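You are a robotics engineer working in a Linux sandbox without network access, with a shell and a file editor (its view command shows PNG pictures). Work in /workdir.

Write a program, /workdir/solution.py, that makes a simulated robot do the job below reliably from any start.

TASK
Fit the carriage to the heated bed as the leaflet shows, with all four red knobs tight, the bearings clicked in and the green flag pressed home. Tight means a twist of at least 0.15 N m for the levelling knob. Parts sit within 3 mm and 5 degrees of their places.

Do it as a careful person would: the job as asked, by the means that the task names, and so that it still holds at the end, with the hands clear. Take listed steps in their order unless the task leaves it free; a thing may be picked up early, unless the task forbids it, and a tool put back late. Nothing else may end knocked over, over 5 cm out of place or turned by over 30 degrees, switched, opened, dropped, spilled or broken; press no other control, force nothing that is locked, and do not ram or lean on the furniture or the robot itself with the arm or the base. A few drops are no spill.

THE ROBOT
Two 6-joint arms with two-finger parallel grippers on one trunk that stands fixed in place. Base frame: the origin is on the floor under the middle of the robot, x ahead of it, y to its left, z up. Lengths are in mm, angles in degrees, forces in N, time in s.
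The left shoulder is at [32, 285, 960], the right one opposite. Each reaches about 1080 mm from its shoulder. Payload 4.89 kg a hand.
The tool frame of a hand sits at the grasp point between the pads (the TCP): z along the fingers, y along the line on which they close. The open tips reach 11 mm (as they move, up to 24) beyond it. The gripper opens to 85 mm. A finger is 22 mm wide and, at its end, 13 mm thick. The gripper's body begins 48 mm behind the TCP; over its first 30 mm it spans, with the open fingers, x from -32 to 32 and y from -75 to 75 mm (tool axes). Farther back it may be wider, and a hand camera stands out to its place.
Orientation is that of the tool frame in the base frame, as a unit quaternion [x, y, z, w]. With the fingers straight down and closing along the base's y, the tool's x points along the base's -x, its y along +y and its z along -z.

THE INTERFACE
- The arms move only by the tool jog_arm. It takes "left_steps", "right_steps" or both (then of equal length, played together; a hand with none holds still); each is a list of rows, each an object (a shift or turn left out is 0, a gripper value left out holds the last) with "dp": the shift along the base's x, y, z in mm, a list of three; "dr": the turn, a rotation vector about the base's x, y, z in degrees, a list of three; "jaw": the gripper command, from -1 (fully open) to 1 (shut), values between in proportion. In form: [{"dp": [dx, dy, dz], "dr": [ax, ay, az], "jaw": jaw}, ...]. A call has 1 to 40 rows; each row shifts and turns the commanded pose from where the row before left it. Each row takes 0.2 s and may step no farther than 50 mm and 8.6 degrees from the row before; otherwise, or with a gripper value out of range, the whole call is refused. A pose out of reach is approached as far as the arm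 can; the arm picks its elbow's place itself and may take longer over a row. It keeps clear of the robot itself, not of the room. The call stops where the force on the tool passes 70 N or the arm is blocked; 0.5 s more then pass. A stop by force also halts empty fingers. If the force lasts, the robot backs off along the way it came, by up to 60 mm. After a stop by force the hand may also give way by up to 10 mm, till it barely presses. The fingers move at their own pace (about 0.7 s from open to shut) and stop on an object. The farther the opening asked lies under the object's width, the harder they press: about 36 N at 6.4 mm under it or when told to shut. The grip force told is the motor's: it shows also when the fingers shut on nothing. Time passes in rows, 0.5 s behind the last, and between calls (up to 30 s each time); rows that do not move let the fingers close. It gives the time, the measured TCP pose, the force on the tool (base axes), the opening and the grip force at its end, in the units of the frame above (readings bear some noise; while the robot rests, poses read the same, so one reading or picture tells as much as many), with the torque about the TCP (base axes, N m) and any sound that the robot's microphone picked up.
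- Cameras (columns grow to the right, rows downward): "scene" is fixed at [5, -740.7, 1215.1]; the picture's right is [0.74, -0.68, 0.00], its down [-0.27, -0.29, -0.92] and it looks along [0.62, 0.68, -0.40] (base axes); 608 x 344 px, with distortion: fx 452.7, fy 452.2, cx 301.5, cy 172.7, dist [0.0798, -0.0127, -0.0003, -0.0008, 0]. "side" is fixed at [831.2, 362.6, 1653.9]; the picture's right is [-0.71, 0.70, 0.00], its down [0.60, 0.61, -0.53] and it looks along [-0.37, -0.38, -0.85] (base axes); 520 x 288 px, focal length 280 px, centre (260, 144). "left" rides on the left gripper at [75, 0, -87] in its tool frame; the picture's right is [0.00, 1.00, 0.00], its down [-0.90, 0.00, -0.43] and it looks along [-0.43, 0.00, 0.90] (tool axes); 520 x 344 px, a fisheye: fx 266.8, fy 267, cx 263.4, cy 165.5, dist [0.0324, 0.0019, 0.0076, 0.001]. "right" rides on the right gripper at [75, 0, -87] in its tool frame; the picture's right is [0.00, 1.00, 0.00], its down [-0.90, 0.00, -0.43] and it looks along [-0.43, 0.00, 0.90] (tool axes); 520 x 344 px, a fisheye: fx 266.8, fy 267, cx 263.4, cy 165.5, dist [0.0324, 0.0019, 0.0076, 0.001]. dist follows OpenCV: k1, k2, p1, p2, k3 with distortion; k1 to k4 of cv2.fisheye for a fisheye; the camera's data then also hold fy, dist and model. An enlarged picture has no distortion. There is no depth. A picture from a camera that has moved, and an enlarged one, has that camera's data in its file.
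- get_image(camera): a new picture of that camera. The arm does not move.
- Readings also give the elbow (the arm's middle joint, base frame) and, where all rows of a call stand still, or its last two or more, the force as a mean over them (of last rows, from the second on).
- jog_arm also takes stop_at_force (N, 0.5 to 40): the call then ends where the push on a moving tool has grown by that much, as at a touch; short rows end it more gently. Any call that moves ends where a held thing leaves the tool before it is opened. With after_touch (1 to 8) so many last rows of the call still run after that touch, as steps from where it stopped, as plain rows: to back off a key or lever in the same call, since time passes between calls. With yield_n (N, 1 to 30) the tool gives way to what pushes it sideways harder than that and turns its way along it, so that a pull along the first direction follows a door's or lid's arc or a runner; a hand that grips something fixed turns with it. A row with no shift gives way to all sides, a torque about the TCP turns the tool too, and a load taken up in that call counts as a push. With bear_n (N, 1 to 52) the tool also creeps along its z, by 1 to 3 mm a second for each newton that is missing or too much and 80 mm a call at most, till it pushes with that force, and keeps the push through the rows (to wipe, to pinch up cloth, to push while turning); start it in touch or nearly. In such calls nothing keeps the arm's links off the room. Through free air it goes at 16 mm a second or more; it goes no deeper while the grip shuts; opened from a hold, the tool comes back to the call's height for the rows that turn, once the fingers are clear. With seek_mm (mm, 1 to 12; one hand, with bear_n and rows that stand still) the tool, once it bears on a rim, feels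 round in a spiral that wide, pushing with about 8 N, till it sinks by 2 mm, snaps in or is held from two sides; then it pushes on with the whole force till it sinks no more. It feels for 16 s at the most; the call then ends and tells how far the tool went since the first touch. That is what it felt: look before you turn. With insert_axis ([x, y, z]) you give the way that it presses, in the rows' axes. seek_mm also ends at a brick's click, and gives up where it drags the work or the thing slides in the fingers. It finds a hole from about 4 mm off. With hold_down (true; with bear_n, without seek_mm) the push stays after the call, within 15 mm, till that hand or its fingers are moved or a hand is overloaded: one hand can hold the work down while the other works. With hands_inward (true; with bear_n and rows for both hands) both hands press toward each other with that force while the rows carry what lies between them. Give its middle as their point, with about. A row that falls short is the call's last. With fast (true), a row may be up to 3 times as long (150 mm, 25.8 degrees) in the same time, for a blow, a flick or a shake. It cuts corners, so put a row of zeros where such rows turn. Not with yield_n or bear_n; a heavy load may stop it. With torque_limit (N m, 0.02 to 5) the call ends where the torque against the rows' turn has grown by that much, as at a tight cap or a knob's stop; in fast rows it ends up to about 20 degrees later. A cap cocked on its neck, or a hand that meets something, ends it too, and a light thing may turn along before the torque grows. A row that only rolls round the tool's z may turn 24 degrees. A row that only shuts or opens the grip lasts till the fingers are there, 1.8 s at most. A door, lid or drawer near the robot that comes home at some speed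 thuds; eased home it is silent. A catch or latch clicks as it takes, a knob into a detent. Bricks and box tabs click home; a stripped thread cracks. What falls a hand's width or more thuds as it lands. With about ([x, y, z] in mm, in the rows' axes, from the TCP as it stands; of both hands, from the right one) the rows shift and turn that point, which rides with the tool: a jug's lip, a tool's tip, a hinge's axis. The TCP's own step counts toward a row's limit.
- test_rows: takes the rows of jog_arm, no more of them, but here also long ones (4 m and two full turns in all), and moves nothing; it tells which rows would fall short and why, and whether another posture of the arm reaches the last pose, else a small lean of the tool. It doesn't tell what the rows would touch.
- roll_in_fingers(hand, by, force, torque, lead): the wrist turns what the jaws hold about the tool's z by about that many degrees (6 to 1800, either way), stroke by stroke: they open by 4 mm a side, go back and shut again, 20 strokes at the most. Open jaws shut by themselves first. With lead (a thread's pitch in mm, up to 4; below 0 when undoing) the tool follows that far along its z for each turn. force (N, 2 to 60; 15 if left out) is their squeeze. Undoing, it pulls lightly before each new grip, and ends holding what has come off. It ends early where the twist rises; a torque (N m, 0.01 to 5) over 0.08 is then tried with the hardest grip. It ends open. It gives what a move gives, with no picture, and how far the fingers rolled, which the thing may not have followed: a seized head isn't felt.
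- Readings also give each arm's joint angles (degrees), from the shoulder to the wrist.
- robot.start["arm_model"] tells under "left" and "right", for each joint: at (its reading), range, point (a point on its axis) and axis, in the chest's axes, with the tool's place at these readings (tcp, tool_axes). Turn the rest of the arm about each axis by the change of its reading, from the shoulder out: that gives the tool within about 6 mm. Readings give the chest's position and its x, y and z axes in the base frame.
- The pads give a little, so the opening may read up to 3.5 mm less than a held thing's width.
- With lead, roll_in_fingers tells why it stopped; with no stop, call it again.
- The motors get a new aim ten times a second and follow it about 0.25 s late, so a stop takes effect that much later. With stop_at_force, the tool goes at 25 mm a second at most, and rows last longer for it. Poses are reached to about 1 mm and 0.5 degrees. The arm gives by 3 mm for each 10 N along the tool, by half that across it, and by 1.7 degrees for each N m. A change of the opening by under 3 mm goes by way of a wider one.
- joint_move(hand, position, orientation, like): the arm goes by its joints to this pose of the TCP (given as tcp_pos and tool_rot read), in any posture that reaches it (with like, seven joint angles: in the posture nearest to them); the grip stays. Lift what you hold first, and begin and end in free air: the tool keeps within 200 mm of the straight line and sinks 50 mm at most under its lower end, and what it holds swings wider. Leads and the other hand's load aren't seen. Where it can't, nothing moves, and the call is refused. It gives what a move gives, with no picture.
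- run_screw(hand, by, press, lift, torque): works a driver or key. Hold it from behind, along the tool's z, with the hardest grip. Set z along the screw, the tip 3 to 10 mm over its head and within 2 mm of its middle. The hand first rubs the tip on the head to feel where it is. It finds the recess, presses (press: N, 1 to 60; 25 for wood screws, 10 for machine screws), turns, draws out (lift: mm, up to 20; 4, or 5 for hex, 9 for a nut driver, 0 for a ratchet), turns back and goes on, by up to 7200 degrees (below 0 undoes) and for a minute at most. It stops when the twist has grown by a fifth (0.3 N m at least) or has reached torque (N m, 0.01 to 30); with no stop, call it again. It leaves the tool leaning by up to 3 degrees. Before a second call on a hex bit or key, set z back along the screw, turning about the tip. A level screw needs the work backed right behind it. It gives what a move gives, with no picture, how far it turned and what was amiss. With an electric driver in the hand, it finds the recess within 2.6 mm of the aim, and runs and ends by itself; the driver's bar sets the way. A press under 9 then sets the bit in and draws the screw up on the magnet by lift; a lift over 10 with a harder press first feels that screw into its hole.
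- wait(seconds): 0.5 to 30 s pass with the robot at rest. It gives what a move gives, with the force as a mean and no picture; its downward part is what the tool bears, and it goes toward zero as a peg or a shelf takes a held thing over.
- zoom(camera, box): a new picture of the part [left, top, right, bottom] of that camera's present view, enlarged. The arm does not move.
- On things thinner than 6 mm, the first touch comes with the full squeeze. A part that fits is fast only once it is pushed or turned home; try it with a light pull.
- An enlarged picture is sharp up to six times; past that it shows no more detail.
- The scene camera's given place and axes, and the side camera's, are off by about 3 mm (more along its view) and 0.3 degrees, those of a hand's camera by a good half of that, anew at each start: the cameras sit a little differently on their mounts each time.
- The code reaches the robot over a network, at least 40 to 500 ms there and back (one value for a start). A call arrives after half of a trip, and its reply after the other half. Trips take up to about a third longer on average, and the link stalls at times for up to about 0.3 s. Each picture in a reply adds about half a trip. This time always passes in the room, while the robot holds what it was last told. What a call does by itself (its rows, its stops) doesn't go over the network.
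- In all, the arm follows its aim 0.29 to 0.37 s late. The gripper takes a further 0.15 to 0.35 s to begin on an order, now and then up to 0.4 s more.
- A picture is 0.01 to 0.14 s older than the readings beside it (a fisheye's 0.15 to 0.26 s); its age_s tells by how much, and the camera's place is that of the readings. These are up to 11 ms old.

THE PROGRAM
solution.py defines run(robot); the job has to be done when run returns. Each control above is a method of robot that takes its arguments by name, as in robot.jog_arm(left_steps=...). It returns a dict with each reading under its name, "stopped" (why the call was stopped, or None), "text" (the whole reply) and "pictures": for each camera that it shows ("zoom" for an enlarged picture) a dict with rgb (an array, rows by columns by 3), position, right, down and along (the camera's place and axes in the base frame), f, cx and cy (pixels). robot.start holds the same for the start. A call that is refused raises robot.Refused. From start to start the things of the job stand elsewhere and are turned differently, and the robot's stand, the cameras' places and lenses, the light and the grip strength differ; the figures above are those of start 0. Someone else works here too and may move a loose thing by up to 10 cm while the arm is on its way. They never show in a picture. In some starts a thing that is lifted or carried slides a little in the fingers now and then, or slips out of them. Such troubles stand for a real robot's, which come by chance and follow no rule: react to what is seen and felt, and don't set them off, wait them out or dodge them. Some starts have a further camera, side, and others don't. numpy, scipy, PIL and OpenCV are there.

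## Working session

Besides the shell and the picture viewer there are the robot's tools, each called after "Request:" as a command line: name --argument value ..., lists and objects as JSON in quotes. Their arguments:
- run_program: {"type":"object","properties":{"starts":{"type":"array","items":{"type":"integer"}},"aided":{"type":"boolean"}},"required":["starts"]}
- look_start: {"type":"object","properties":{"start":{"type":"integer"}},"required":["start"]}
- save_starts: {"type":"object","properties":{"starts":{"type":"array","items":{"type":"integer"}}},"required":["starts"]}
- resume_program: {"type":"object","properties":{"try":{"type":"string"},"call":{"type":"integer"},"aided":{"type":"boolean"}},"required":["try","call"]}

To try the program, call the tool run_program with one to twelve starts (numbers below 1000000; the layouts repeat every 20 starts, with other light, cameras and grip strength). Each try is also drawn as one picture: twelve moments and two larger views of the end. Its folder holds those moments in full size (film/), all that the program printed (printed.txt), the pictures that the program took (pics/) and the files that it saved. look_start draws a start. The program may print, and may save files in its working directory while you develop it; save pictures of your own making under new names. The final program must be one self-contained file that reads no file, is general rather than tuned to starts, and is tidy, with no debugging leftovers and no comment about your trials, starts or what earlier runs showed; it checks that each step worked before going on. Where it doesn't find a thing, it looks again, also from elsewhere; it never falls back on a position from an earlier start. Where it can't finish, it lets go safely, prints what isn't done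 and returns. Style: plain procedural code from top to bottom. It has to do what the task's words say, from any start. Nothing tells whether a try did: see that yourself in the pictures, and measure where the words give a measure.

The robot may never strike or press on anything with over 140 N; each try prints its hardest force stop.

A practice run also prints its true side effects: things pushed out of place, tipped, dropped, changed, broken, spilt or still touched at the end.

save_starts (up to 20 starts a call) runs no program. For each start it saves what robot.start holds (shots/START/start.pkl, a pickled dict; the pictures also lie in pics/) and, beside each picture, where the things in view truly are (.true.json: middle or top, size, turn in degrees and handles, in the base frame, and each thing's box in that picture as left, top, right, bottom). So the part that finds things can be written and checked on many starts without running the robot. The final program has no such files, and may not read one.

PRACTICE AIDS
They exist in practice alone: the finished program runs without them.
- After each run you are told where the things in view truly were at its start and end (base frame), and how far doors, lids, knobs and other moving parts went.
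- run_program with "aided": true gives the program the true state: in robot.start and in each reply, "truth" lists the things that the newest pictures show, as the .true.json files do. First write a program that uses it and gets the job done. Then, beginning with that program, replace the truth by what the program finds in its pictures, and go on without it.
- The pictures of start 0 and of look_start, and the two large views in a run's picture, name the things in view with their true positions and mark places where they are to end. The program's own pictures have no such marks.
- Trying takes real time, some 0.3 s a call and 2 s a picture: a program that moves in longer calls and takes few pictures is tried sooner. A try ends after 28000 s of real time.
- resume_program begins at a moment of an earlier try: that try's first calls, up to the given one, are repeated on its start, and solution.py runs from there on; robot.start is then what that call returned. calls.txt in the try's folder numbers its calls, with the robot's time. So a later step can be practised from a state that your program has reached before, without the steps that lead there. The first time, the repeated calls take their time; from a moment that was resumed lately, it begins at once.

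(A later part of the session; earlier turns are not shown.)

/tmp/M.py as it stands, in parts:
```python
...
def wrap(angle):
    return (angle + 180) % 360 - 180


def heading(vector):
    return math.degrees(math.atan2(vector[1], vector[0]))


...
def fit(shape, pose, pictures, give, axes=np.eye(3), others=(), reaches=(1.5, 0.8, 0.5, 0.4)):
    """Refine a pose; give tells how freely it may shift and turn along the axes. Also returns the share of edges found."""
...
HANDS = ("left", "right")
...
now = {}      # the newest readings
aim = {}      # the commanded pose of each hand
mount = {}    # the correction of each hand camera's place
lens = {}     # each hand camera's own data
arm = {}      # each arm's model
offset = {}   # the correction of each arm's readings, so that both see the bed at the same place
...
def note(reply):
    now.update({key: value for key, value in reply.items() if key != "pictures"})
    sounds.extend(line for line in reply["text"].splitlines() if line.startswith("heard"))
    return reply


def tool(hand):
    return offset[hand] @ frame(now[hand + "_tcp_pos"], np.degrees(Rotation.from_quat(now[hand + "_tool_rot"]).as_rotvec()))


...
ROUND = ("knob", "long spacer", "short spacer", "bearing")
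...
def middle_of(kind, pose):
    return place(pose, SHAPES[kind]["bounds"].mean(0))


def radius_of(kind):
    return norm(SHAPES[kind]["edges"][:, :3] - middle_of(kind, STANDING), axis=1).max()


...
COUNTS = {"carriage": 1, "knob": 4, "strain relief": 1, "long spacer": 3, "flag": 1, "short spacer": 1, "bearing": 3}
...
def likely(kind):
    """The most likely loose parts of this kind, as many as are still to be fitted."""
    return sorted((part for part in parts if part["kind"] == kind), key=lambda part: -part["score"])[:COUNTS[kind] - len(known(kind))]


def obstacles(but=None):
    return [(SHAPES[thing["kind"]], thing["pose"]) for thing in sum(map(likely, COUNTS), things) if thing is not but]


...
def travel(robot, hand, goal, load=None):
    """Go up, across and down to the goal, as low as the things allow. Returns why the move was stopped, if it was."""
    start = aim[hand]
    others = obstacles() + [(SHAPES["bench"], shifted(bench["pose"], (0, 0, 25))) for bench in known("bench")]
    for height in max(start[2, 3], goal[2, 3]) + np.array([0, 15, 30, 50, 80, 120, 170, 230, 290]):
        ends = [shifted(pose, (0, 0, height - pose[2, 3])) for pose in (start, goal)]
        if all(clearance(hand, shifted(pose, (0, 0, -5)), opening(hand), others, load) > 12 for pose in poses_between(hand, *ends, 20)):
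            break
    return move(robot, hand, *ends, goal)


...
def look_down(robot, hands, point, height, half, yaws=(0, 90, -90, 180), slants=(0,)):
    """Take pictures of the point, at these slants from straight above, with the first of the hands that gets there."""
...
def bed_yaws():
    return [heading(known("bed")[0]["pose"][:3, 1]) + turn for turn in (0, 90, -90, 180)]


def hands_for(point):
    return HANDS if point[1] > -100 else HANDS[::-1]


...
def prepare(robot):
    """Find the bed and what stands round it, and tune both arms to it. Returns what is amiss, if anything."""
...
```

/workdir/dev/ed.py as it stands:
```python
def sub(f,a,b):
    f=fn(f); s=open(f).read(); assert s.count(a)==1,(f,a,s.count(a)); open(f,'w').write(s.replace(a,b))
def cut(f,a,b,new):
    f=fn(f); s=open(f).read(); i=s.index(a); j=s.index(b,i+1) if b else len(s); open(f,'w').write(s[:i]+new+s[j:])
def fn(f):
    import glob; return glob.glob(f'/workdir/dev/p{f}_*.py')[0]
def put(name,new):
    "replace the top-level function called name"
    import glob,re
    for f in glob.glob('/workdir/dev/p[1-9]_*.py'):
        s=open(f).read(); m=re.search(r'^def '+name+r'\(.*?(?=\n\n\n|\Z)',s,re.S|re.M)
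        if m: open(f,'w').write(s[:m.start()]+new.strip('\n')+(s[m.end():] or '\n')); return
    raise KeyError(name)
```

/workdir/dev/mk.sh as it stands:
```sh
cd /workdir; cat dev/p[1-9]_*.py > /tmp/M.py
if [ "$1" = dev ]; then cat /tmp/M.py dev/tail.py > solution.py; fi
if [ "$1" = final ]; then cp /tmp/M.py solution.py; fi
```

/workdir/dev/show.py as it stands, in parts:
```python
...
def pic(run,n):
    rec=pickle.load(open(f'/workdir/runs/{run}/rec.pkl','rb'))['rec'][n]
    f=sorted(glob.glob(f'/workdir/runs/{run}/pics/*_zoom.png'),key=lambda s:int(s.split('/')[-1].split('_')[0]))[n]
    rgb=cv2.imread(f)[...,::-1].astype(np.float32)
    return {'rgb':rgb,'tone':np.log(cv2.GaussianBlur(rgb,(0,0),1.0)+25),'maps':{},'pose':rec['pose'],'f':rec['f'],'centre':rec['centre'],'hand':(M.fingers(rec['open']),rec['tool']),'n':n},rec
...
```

View /tmp/a.png

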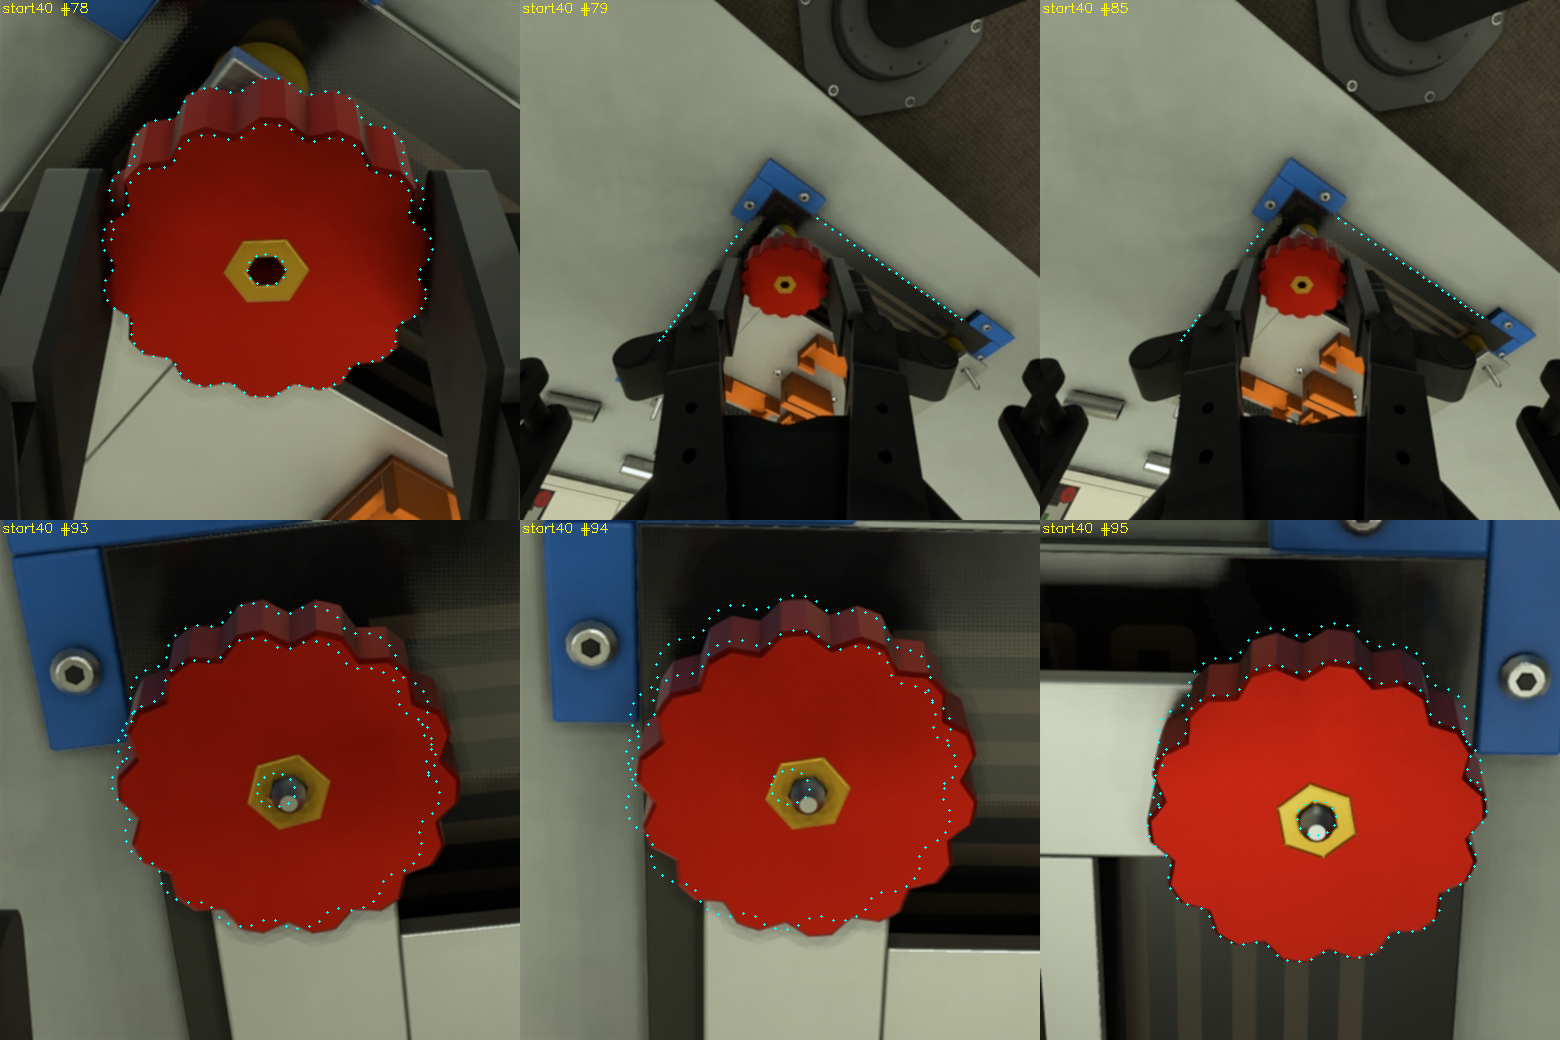

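```bash
cd /workdir; grep -v -e 'stock' -e 'roll -24 False' -e ' plan ' runs/016_start41/log.txt | cut -c1-200 | sed 's/stopped in row 3 (\w* hand): it sank and bears again, or is held from two sides; the commanded pose is now t.\?//' | head -120
```

```text
45 calibrate right [445.0,-29.2,739.9][0.1,0.0,-89.8] [-1.8,0.2,3.4][0.1,0.1,-0.1]
79 calibrate left [446.1,-28.6,739.9][0.0,0.1,-90.0] [0.4,1.8,-0.4][-0.2,-0.0,-0.1]
138   locate strain relief #20 sc 0.51 True [558.3,-297.6,739.9][0.0,0.0,-59.7] top 755.9 cpu 1
146     pick_up #22 share 0.00 col 0.00
149   pick False open 24.5
149 TRY strain relief FAILED
162   locate strain relief #24 sc 0.63 True [484.7,-323.8,739.9][-0.0,0.0,-66.3] top 755.9 cpu 1
170     pick_up #26 share 0.98 col 1.00
173     pick_up #27 share 0.95 col 1.00
181   pick True open 14.0
185   inhand #28 steady 0.90 d [-0.2,0.3,0.0][0.1,0.0,0.0]
185   base #29 0.93 [0.5,0.3,-0.0][0.0,-0.0,0.0]
202   push gap -0.2 xy [-0.6,-0.3] F [-0.12, -0.15, -0.2] []
208     seated #30 share 0.98 col 0.94
208   seated strain relief [-0.3,-0.8,0.8]
208 TRY strain relief ok
216   locate short spacer #31 sc 0.56 True [333.4,-206.9,746.9][-0.0,-0.0,0.0] top 753.9 cpu 1
222     pick_up #33 share 0.89 col 1.00
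225     pick_up #34 share 0.87 col 1.00
233   pick True open 15.4
238   inhand #35 steady 0.73 d [-0.9,0.5,1.8][0.1,-1.0,-0.0] SLID
238   base #36 1.00 [-0.6,-0.5,-0.0][-0.0,0.0,0.0]
250   push gap 29.2 xy [0.7,0.1] F [-0.37, 0.11, -0.06] []
256     JOG right ['the right tool went since the first touch: [0.4, -0.5, -31.4]'] [522.
257   push gap -2.5 xy [1.2,-0.1] F [-1.13, -1.21, 6.53] []
269     seated #37 share 0.92 col 1.00
269   seated short spacer [1.0,0.6,-1.8]
269 TRY short spacer ok
276   locate long spacer #38 sc 0.71 True [363.0,-245.5,748.9][0.0,-0.0,0.0] top 757.9 cpu 1
282     pick_up #40 share 0.87 col 1.00
285     pick_up #41 share 0.89 col 1.00
293   pick True open 16.0
296   inhand #42 steady 0.86 d [-0.6,1.3,0.0][0.1,-0.1,0.0]
296   base #43 0.87 [-0.5,-0.2,-0.0][-0.0,-0.0,-0.0]
309   push gap 33.3 xy [-0.2,0.1] F [0.11, 0.23, -0.13] []
320     JOG right ['the right tool went since the first touch: [1.4, 1.3, -0.1]'] [523.7,
321   push gap -0.8 xy [1.0,1.0] F [0.66, -0.03, 4.95] []
328     seated #44 share 0.95 col 1.00
328   seated long spacer [0.9,0.4,-1.4]
328 TRY long spacer ok
344   locate long spacer #45 sc 0.72 True [681.3,23.3,748.9][0.0,-0.0,0.0] top 757.9 cpu 1
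356     pick_up #47 share 0.86 col 1.00
359     pick_up #48 share 0.87 col 1.00
367   pick True open 16.0
371   inhand #49 steady 0.90 d [0.7,1.9,0.0][0.1,-0.2,0.0]
371   base #50 0.77 [-0.0,0.2,0.0][-0.0,0.0,0.0]
374   inhand #51 steady 0.88 d [0.1,0.2,0.0][0.0,-0.2,0.0]
374   base #52 0.77 [0.0,0.3,0.0][-0.0,0.0,0.0]
376   inhand #53 steady 0.89 d [-0.2,-0.3,0.0][0.0,-0.1,0.0]
376   base #54 0.81 [0.0,0.1,0.0][-0.0,0.0,0.0]
393   push gap -0.8 xy [0.3,0.1] F [-0.08, -0.1, -0.16] []
399     seated #55 share 0.90 col 1.00
399   seated long spacer [0.0,-0.3,-1.1]
399 TRY long spacer ok
414   locate long spacer #56 sc 0.47 True [723.4,-332.1,748.9][0.0,-0.0,0.0] top 757.9 cpu 1
421     pick_up #58 share 0.88 col 1.00
424     pick_up #59 share 0.89 col 1.00
432   pick True open 16.0
437   inhand #60 steady 0.74 d [-1.9,0.0,2.1][0.2,-0.2,0.0] SLID
437   base #61 0.90 [0.8,-0.0,-0.0][-0.0,0.0,0.0]
449   push gap 33.7 xy [0.5,-0.3] F [0.07, 0.07, -0.12] []
456     JOG right ['the right tool went since the first touch: [0.8, 1.0, -36.1]'] [366.6
458   push gap -2.6 xy [1.2,0.7] F [-0.64, -0.48, 2.84] []
468     seated #62 share 0.79 col 1.00
472     seated #63 share 0.98 col 1.00
472   seated long spacer [-0.5,-0.0,-0.1]
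472 TRY long spacer ok
485   locate carriage #64 sc 0.72 True [434.9,226.4,739.9][-0.0,0.0,-89.0] top 761.7 cpu 2
492     pick_up #66 share 0.93 col 1.00
495     pick_up #67 share 0.92 col 1.00
504   pick True open 36.1
507   inhand #68 steady 0.85 d [-0.5,1.2,0.1][0.1,-0.2,-0.0]
507   base #69 1.00 [0.0,-0.3,0.0][-0.0,0.0,0.0]
517   push gap -0.2 xy [0.4,-0.8] F [-2.59, 1.54, 6.05] []
523     seated #70 share 0.85 col 1.00
523   seated carriage [0.6,-0.9,-0.8]
523 TRY carriage ok
537   locate knob #71 sc 0.66 True [390.9,-181.3,745.4][-0.0,0.0,0.2] top 750.9 cpu 1
547     pick_up #73 share 0.93 col 1.00
550     pick_up #74 share 0.89 col 1.00
558   pick True open 39.6
564   inhand #75 steady 0.91 d [-0.3,0.7,0.0][0.1,0.5,-0.4]
564   base #76 0.94 [0.2,-0.2,0.0][0.0,-0.0,-0.0]
578   push gap -0.8 xy [0.7,-0.4] F [-1.79, -1.11, 6.84] []
752     roll -24 True M -0.33 F [-0.25, 0.32, 0.28] open 39.1
752   tighten True [-0.08, 0.12, -0.33]
758     seated #77 share 0.94 col 1.00
758   seated knob [0.0,0.3,-0.1]
758 TRY knob ok
764   locate knob #78 sc 0.67 True [487.1,-230.4,745.4][0.0,0.0,0.2] top 750.9 cpu 1
769     pick_up #80 share 0.89 col 1.00
772     pick_up #81 share 0.89 col 1.00
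781   pick True open 39.5
784   inhand #82 steady 0.90 d [-0.3,0.6,0.0][0.1,0.4,-0.5]
784   base #83 0.78 [1.5,-0.2,0.0][0.0,0.0,-0.0]
797   push gap -0.3 xy [-0.0,1.4] F [0.06, -0.05, -0.25] []
953     roll -24 True M -0.22 F [-0.46, -0.48, 0.07] open 39.4
954     roll -3 False M 0.22 F [0.01, 0.16, 0.46] open 39.4
956     roll -3 False M 0.2 F [2.95, 1.66, 0.47] open 39.4
957     roll -3 False M 0.3 F [0.54, 0.38, 0.75] open 39.4
957   tighten True [-0.25, -0.03, 0.3]
963     seated #84 share 0.40 col 0.99
966     seated #85 share 0.31 col 0.99
970     seated #86 share 0.79 col 1.00
970   seated knob None
970 TRY knob FAILED
984   locate knob #88 sc 0.26 True [366.4,-106.9,773.3][1.0,-4.3,0.6] top 780.3 cpu 1
989     pick_up #90 share 0.79 col 1.00
992     pick_up #91 share 0.69 col 1.00
1000   pick True open 40.0
1003   inhand #92 steady 0.53 d [1.1,1.1,-2.4][0.2,7.3,0.8] SLID
1003   base #93 0.77 [1.4,-0.0,0.0][-0.0,-0.0,0.0]
1006   inhand #94 steady 0.49 d [-2.4,-0.8,3.5][-0.5,4.8,3.1] SLID
1006   base #95 0.50 [0.0,0.0,0.0][0.0,-0.0,0.0]
1008   inhand #96 steady 0.67 d [0.6,0.5,0.6][0.2,5.7,1.1] SLID
1008   base #97 0.64 [0.4,1.6,0.0][-0.0,-0.0,-0.0]
1012   inhand #98 steady 0.65 d [-0.1,0.0,0.8][0.1,4.9,0.1] SLID
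1012   base #99 0.39 [0.0,0.0,0.0][-0.0,-0.0,-0.0]
1017   push gap 27.7 xy [0.2,0.2] F [-7.08, -6.0, 15.25] []
1026   SET DOWN
```

```bash
cd /workdir; grep -v -e 'stock' -e 'roll -24 False' -e 'pick_up #' runs/016_start47/log.txt | cut -c1-230 | sed 's/stopped in row 3 (\w* hand): it sank and bears again, or is held from two sides; the commanded pose is now t.\?//' | head -190
```

```text
47 calibrate right [444.7,70.4,739.3][0.1,-0.0,-90.0] [-1.5,0.1,-1.0][-0.0,0.1,-0.0]
80 calibrate left [445.0,71.5,740.2][0.1,-0.1,-90.0] [1.1,-1.3,-3.4][-0.0,0.1,-0.0]
138   locate strain relief #20 sc 0.60 True [671.9,-218.0,739.3][0.0,-0.0,6.5] top 755.3 cpu 1
138   plan right cost 3.6 w 14 open 25 lean 0 cpu 0
155   pick True open 14.2
160   inhand #24 steady 0.96 d [0.4,-0.4,0.0][-0.0,-0.2,0.6]
160   base #25 0.93 [0.0,-0.1,0.0][0.0,-0.0,-0.0]
177   push gap -0.4 xy [-0.2,0.4] F [-0.25, -0.16, -0.11] []
184     seated #26 share 0.81 col 0.87
188     seated #27 share 0.99 col 0.87
188   seated strain relief [0.5,0.1,-1.4]
188 TRY strain relief ok
195   locate short spacer #28 sc 0.33 True [478.0,-227.4,746.3][-0.0,-0.0,0.0] top 753.3 cpu 1
195   plan right cost 3.7 w 16 open 27 lean 0 cpu 0
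211   pick True open 15.8
216   inhand #32 steady 0.77 d [-2.0,-0.1,0.0][-0.0,-0.2,0.0]
216   base #33 0.86 [0.4,0.0,0.0][0.0,0.0,0.0]
229   push gap 28.3 xy [0.6,0.6] F [-0.1, -0.06, -0.03] []
238     JOG right ['the right tool went since the first touch: [-1.4, 1.5, 0.1]'] [521.9,149.2,774.1] open 15.8 F [0.9,
239   push gap -2.0 xy [-0.8,2.4] F [-0.43, -1.15, 4.5] []
251     seated #34 share 0.86 col 1.00
251   seated short spacer [-0.7,0.6,0.6]
251 TRY short spacer ok
267   locate long spacer #35 sc 0.66 True [487.3,-65.8,748.3][0.0,-0.0,0.0] top 757.3 cpu 1
267   plan left cost 2.2 w 16 open 27 lean 0 cpu 0
286   pick True open 15.4
291   inhand #39 steady 0.81 d [1.3,1.4,0.0][0.1,-0.1,-0.0]
291   base #40 1.00 [-0.8,-0.6,-0.0][-0.0,0.0,0.0]
303   push gap 33.6 xy [0.6,-0.1] F [-0.04, 0.11, -0.06] []
307     JOG left  ['the left tool went since the first touch: [0.5, 0.4, -34.3]'] [523.5,-8.8,771.7] open 15.4 F [0.8, -
309   push gap -0.7 xy [0.9,0.4] F [0.04, 0.07, 3.49] []
316     seated #41 share 0.97 col 0.99
316   seated long spacer [0.3,0.4,-0.2]
316 TRY long spacer ok
321   locate long spacer #42 sc 0.66 True [581.2,-49.3,748.3][-0.0,-0.0,0.0] top 757.3 cpu 1
321   plan left cost 1.6 w 16 open 27 lean 0 cpu 0
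338   pick True open 15.8
342   inhand #46 steady 0.84 d [-0.2,1.5,0.0][0.0,-0.0,-0.0]
342   base #47 0.81 [-0.5,0.2,-0.0][-0.0,0.0,0.0]
359   push gap -0.8 xy [1.4,-0.5] F [-0.16, -0.1, -0.22] []
365     seated #48 share 0.96 col 1.00
365   seated long spacer [0.9,-0.9,-1.5]
365 TRY long spacer ok
379   locate long spacer #49 sc 0.59 True [517.0,-131.4,748.3][0.0,-0.0,0.0] top 757.3 cpu 1
379   plan right cost 2.0 w 16 open 27 lean 0 cpu 0
398   pick True open 16.2
402   inhand #53 steady 0.80 d [-1.8,0.5,2.4][0.1,-1.0,-0.0] SLID
402   base #54 0.95 [1.1,0.2,-0.0][-0.0,-0.0,0.0]
415   push gap 31.9 xy [1.1,1.1] F [0.29, -0.11, -0.18] []
420     JOG right ['the right tool went since the first touch: [-0.1, -0.2, -34.4]'] [366.3,147.4,771.9] open 16.2 F [0
421   push gap -2.8 xy [0.7,0.6] F [-0.14, -0.1, 2.83] []
432     seated #55 share 0.96 col 0.99
435     seated #56 share 0.92 col 1.00
435   seated long spacer [0.5,-0.5,-0.0]
435 TRY long spacer ok
449   locate carriage #57 sc 0.62 True [423.7,327.8,739.3][-0.0,-0.0,44.5] top 761.1 cpu 2
449   plan left cost 1.5 w 36 open 47 lean 0 cpu 0
471   pick True open 35.9
477   inhand #61 steady 0.76 d [1.0,1.2,0.0][0.2,-0.1,-0.0]
477   base #62 1.00 [0.0,-0.1,0.0][-0.0,0.0,0.0]
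492   push gap -0.0 xy [0.2,0.3] F [0.1, 0.13, -2.5] []
498     seated #63 share 0.75 col 1.00
498   seated carriage [0.4,0.6,-0.5]
498 TRY carriage ok
512   locate knob #64 sc 0.43 True [457.3,-132.1,744.8][0.0,0.0,5.7] top 750.3 cpu 1
512   plan right cost 1.0 w 40 open 51 lean 0 cpu 0
529   pick True open 39.4
532   inhand #68 steady 0.68 d [-0.8,0.4,0.7][0.1,0.5,-0.5] SLID
532   base #69 0.96 [-0.1,0.0,0.0][0.0,0.0,0.0]
546   push gap -1.4 xy [0.8,-0.0] F [-0.03, -0.05, -0.05] []
686     roll -24 True M -0.12 F [-0.1, 0.22, 1.38] open 39.6
687     roll -3 False M 0.22 F [0.0, -0.26, 0.15] open 39.6
688     roll -3 False M 0.29 F [-0.02, -0.18, 0.22] open 38.9
688   tighten True [0.03, -0.02, 0.29]
695     seated #70 share 0.89 col 1.00
695   seated knob [1.1,-0.1,-1.2]
695 TRY knob ok
711   locate knob #71 sc 0.47 True [654.3,-11.6,744.8][-0.0,-0.0,12.1] top 750.3 cpu 1
711   plan left cost 1.1 w 40 open 51 lean 0 cpu 0
728   pick True open 39.6
732   inhand #75 steady 0.91 d [0.4,1.2,0.0][-0.1,0.6,-0.9]
732   base #76 0.90 [-1.5,0.5,-0.0][-0.0,0.0,-0.0]
745   push gap -0.2 xy [-0.5,-0.3] F [-0.02, 0.02, -0.08] []
897     roll -24 True M -0.18 F [-0.08, -0.27, -0.06] open 39.8
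898     roll -3 False M 0.18 F [-0.68, -0.55, 0.33] open 39.8
900     roll -3 False M 0.07 F [-0.89, -0.41, 0.96] open 39.8
901     roll -3 False M 0.01 F [-0.54, -0.39, 1.18] open 39.8
902     roll -3 False M 0.29 F [-1.04, -0.56, 0.91] open 39.8
902   tighten True [-0.16, 0.35, 0.29]
909     seated #77 share 0.93 col 1.00
909   seated knob [-0.5,-0.7,0.7]
909 TRY knob ok
923   locate knob #78 sc 0.65 True [354.9,-191.6,744.8][0.0,0.0,10.1] top 750.3 cpu 1
923   plan right cost 1.0 w 40 open 51 lean 0 cpu 0
940   pick True open 39.8
943   inhand #82 steady 0.91 d [-0.1,0.4,0.0][0.0,0.6,0.1]
943   base #83 0.93 [1.6,0.0,-0.0][-0.0,-0.0,-0.0]
946   inhand #84 steady 0.92 d [0.3,0.1,0.0][0.0,0.2,-0.0]
946   base #85 0.92 [0.3,-0.1,-0.0][-0.0,-0.0,-0.0]
949   inhand #86 steady 0.91 d [-0.4,-0.1,0.0][0.0,-0.0,0.1]
949   base #87 0.90 [-0.0,0.3,-0.0][-0.0,-0.0,-0.0]
952   inhand #88 steady 0.91 d [-0.1,0.1,0.0][0.0,-0.1,0.0]
952   base #89 0.90 [-0.0,-0.1,-0.0][-0.0,-0.0,-0.0]
960   push gap 0.4 xy [0.7,-2.5] F [0.68, 0.17, -0.48] []
966   SET DOWN
966 TRY knob FAILED
977   locate knob #91 sc 0.69 True [355.6,-190.7,744.8][0.0,0.0,11.7] top 750.3 cpu 1
977   plan right cost 1.1 w 40 open 51 lean 0 cpu 0
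993   pick True open 39.6
997   inhand #95 steady 0.64 d [0.3,0.3,0.0][0.0,0.0,-1.4]
997   base #96 0.96 [0.0,-0.4,-0.0][-0.0,-0.0,-0.0]
1010   push gap -0.3 xy [-0.5,-0.1] F [-0.26, -0.02, -0.37] []
1158     roll -24 True M -0.47 F [0.02, -0.02, 0.07] open 39.3
1158   tighten True [0.05, -0.03, -0.47]
1164     seated #97 share 0.85 col 1.00
1164   seated knob [0.6,0.4,-0.2]
1164 TRY knob ok
1170   locate knob #98 sc 0.59 True [671.8,-161.8,746.4][-0.8,-3.6,20.8] top 753.1 cpu 1
1170   plan right cost 1.2 w 40 open 51 lean 0 cpu 0
1186   pick True open 39.9
1191   inhand #102 steady 0.61 d [-0.5,0.4,2.3][0.1,4.7,-0.2] SLID
1191   base #103 0.97 [0.4,0.2,0.0][-0.0,0.0,0.0]
1194   inhand #104 steady 0.90 d [-0.1,0.1,0.0][0.0,-0.3,-0.0]
1194   base #105 0.81 [1.0,0.2,-0.0][-0.0,0.0,0.0]
1207   push gap -1.0 xy [-0.6,1.3] F [-0.16, -0.35, -0.2] []
1367     roll -24 True M -0.35 F [-0.18, 0.23, 0.11] open 39.8
1367   tighten True [0.17, 0.1, -0.35]
1374     seated #106 share 0.75 col 1.00
1374   seated knob [-1.2,1.0,1.4]
1374 TRY knob ok
1390   locate bearing #107 sc 0.39 True [578.8,159.6,750.1][-112.5,42.0,97.0] top 760.8 cpu 1
1390   plan left cost 7.9 w 15 open 26 lean 0 cpu 6
1412   pick True open 15.0
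1416   inhand #111 steady 0.77 d [0.8,-0.2,0.0][-0.0,0.5,0.4]
1416   base #112 0.75 [0.3,0.5,0.0][-0.0,0.0,0.0]
1429     JOG left stopped in row 12 (left hand): the force on the tool changed by as much as was asked; the commanded pose now l ['heard: snap'] [479.0,34.3,798.2] open 15.0 F [-3.3, 0.7, 1.0]
1429   push gap 1.6 xy [-0.3,0.1] F [-0.05, -0.1, -0.25] ['heard: snap']
1436     seated #113 share 0.91 col 1.00
1440     seated #114 share 0.92 col 0.98
1445     seated #115 share 0.76 col 0.99
1445   seated bearing [-0.9,-0.4,0.1]
1445 TRY bearing ok
1452   locate bearing #116 sc 0.37 True [586.5,270.4,746.8][-77.9,63.3,77.9] top 754.3 cpu 1
1452   plan left cost 10.0 w 45.0 open 56.0 lean 32 cpu 12
1482   pick True open 45.5
1489   push gap 0.4 xy [1.6,1.0] F [0.37, -0.24, -0.79] ['heard: snap']
1496   SET DOWN
1496 TRY bearing FAILED
1508   locate bearing #121 sc 0.30 True [539.3,272.9,750.7][-106.0,51.9,88.6] top 762.0 cpu 1
1508   plan left cost 5.6 w 15 open 26 lean 0 cpu 2
1528   pick True open 14.4
1532   inhand #125 steady 0.53 d [0.8,0.1,2.0][-0.1,11.4,0.6] SLID
1532   base #126 0.60 [0.3,-0.1,0.0][-0.0,0.0,0.0]
1535   inhand #127 steady 0.82 d [-0.1,-0.3,-0.0][-0.0,-0.1,-0.8]
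1535   base #128 0.61 [-0.3,0.1,0.0][-0.0,0.0,0.0]
1548   push gap 5.3 xy [0.3,-0.2] F [-0.29, 0.01, -0.28] []
1554     JOG left  ['the left tool went since the first touch: [0.6, 1.1, -1.3]', 'heard: snap'] [480.4,103.5,802.3] ope
1556     JOG left stopped in row 4 (left hand): the force on the tool changed by as much as was asked; the commanded pose now li ['heard: pop'] [480.2,103.5,802.5] open 13.7 F [0.1, 1.0, 1.3]
1556   push gap 4.3 xy [1.1,1.0] F [-1.81, 0.23, 7.42] ['heard: snap', 'heard: pop']
1561   inhand #129 steady 0.79 d [0.5,-0.1,0.0][-0.0,-0.2,-0.0]
1561   base #130 0.62 [0.3,0.4,0.0][0.0,-0.0,-0.0]
1573   push gap 5.4 xy [-0.1,0.4] F [-0.18, 0.08, -0.23] []
1578     JOG left  ['the left tool went since the first touch: [-0.9, 2.5, -0.5]', 'heard: snap'] [478.8,104.7,803.1] op
1579   push gap 4.9 xy [-0.8,3.1] F [0.0, 0.46, 7.26] ['heard: snap']
1581     JOG left stopped in row 5 (left hand): the held thing left the tool; the commanded pose is now the measured one ['heard: pop'] [479.0,104.2,810.2] open 0.1 F [-0.3, -0.1, 0.1]
1583 TRY bearing FAILED
1598   locate bearing #132 sc 0.35 True [478.1,106.9,764.8][-60.5,61.4,73.1] top 776.4 cpu 1
1598   plan left cost 10.6 w 15 open 26 lean 0 cpu 11
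1624   pick False open 26.2
1624 TRY bearing FAILED
1644   locate bearing #138 sc 0.32 True [477.7,106.2,768.3][-61.9,62.3,72.7] top 779.3 cpu 1
1644   plan None cpu 18
1644   plan None cpu 16
1644   plan None cpu 15
1644 TRY bearing FAILED
1711   locate bearing #145 sc 0.19 True [478.9,33.5,762.0][-72.9,75.3,64.7] top 772.1 cpu 1
1711   plan left cost 11.3 w 15 open 26 lean 0 cpu 10
1735   pick False open 26.2
1735 TRY bearing FAILED
1750   locate bearing #150 sc 0.27 True [483.0,42.1,768.9][-66.8,65.3,72.6] top 778.2 cpu 1
1750   plan None cpu 19
1750   plan None cpu 15
1750   plan None cpu 16
1750 TRY bearing FAILED
1793   locate bearing #153 sc 0.19 True [481.8,105.4,774.2][-63.7,60.2,76.2] top 785.5 cpu 1
1793   plan left cost 11.3 w 15 open 26 lean 8 cpu 15
1822     JOG left stopped in row 3 (left hand): the held thing left the tool; the commanded pose is now the measured one ['heard: snap'] [483.8,104.7,793.2] open 18.8 F [-1.0, -1.0, 0.5]
1826   pick False open 26.0
1826 TRY bearing FAILED
1842   locate bearing #158 sc 0.35 True [667.9,261.4,746.8][-94.4,48.8,94.4] top 754.3 cpu 1
```

```bash
cd /workdir; python3 dev/show.py /tmp/a.png 4 400 016_start47 111 112 116 117 121 122 124 125 127 128 129 130; grep -n -i -m3 "commanded pose now" runs/016_start47/calls.txt | cut -c1-400; sed -n 1,5p runs/016_start47/calls.txt | cut -c1-200
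```

```text
1 4.0 s jog_arm
2 7.8 s jog_arm
3 7.8 s zoom
4 12.9 s jog_arm
5 13.0 s zoom
```

View /tmp/a.png

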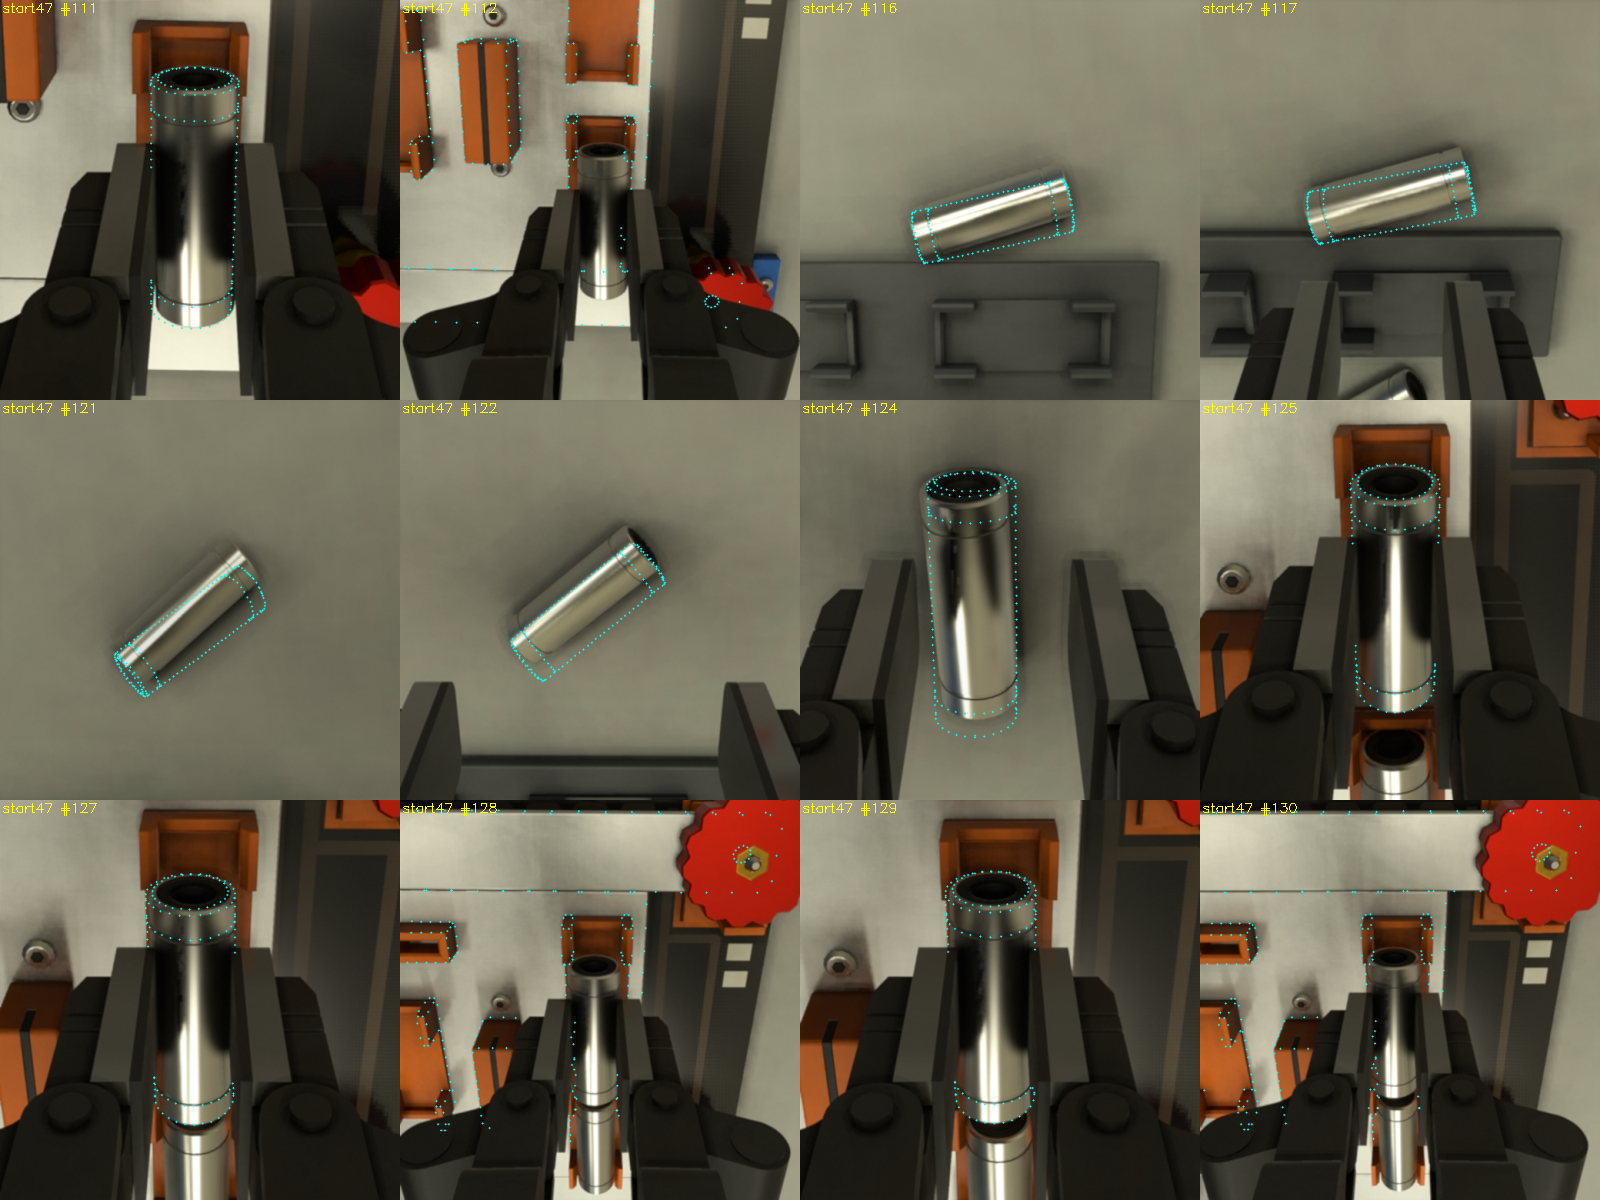

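```bash
cd /workdir
cat > dev/m_locate.py <<'EOF'


import pickle
def slim(pic): return {**{k:v for k,v in pic.items() if k not in('tone','maps','rgb','hand')},'jpg':cv2.imencode('.png',pic['rgb'].astype(np.uint8))[1],'tool':pic['hand'][1]}
def run(robot):
    note(robot.start)
    truth={}
    for hand in HANDS:
        offset[hand], mount[hand] = np.eye(4), np.eye(4)
        aim[hand], lens[hand], arm[hand] = tool(hand), robot.start["pictures"][hand], robot.start["arm_model"][hand]
    print(prepare(robot))
    out=[]
    for kind in COUNTS:
        for part in likely(kind)[:3 if kind=='bearing' else 2 if kind=='knob' else 1]:
            point, size = middle_of(kind, part["pose"]), radius_of(kind)
            yaws = bed_yaws()
            if kind in ROUND and abs(part["pose"][2, 2]) < 0.7:
                along = heading(part["pose"][:3, 2])
                yaws = sorted([along, along + 180], key=lambda yaw: abs(wrap(yaw - yaws[0]))) + [along + 90, along - 90]
            pictures = look_down(robot, hands_for(point), point, 160 + 1.2 * size, 1.1 * size + 28, yaws, (0, 30))
            out.append({'part':part,'pics':[slim(p) for p in pictures],'truth':now.get('truth')})
    pickle.dump({'looks':out,'things':things,'parts':parts},open('locate.pkl','wb'))
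EOF
PYTHONPATH=dev python3 - <<'EOF'
from ed import *
sub(5,"""    start = aim[hand]
    others = obstacles()""","""    start = aim[hand] = tool(hand)
    others = obstacles()""")
EOF
sh dev/mk.sh; cat /tmp/M.py dev/m_locate.py > solution.py
```

```text
(no output)
```

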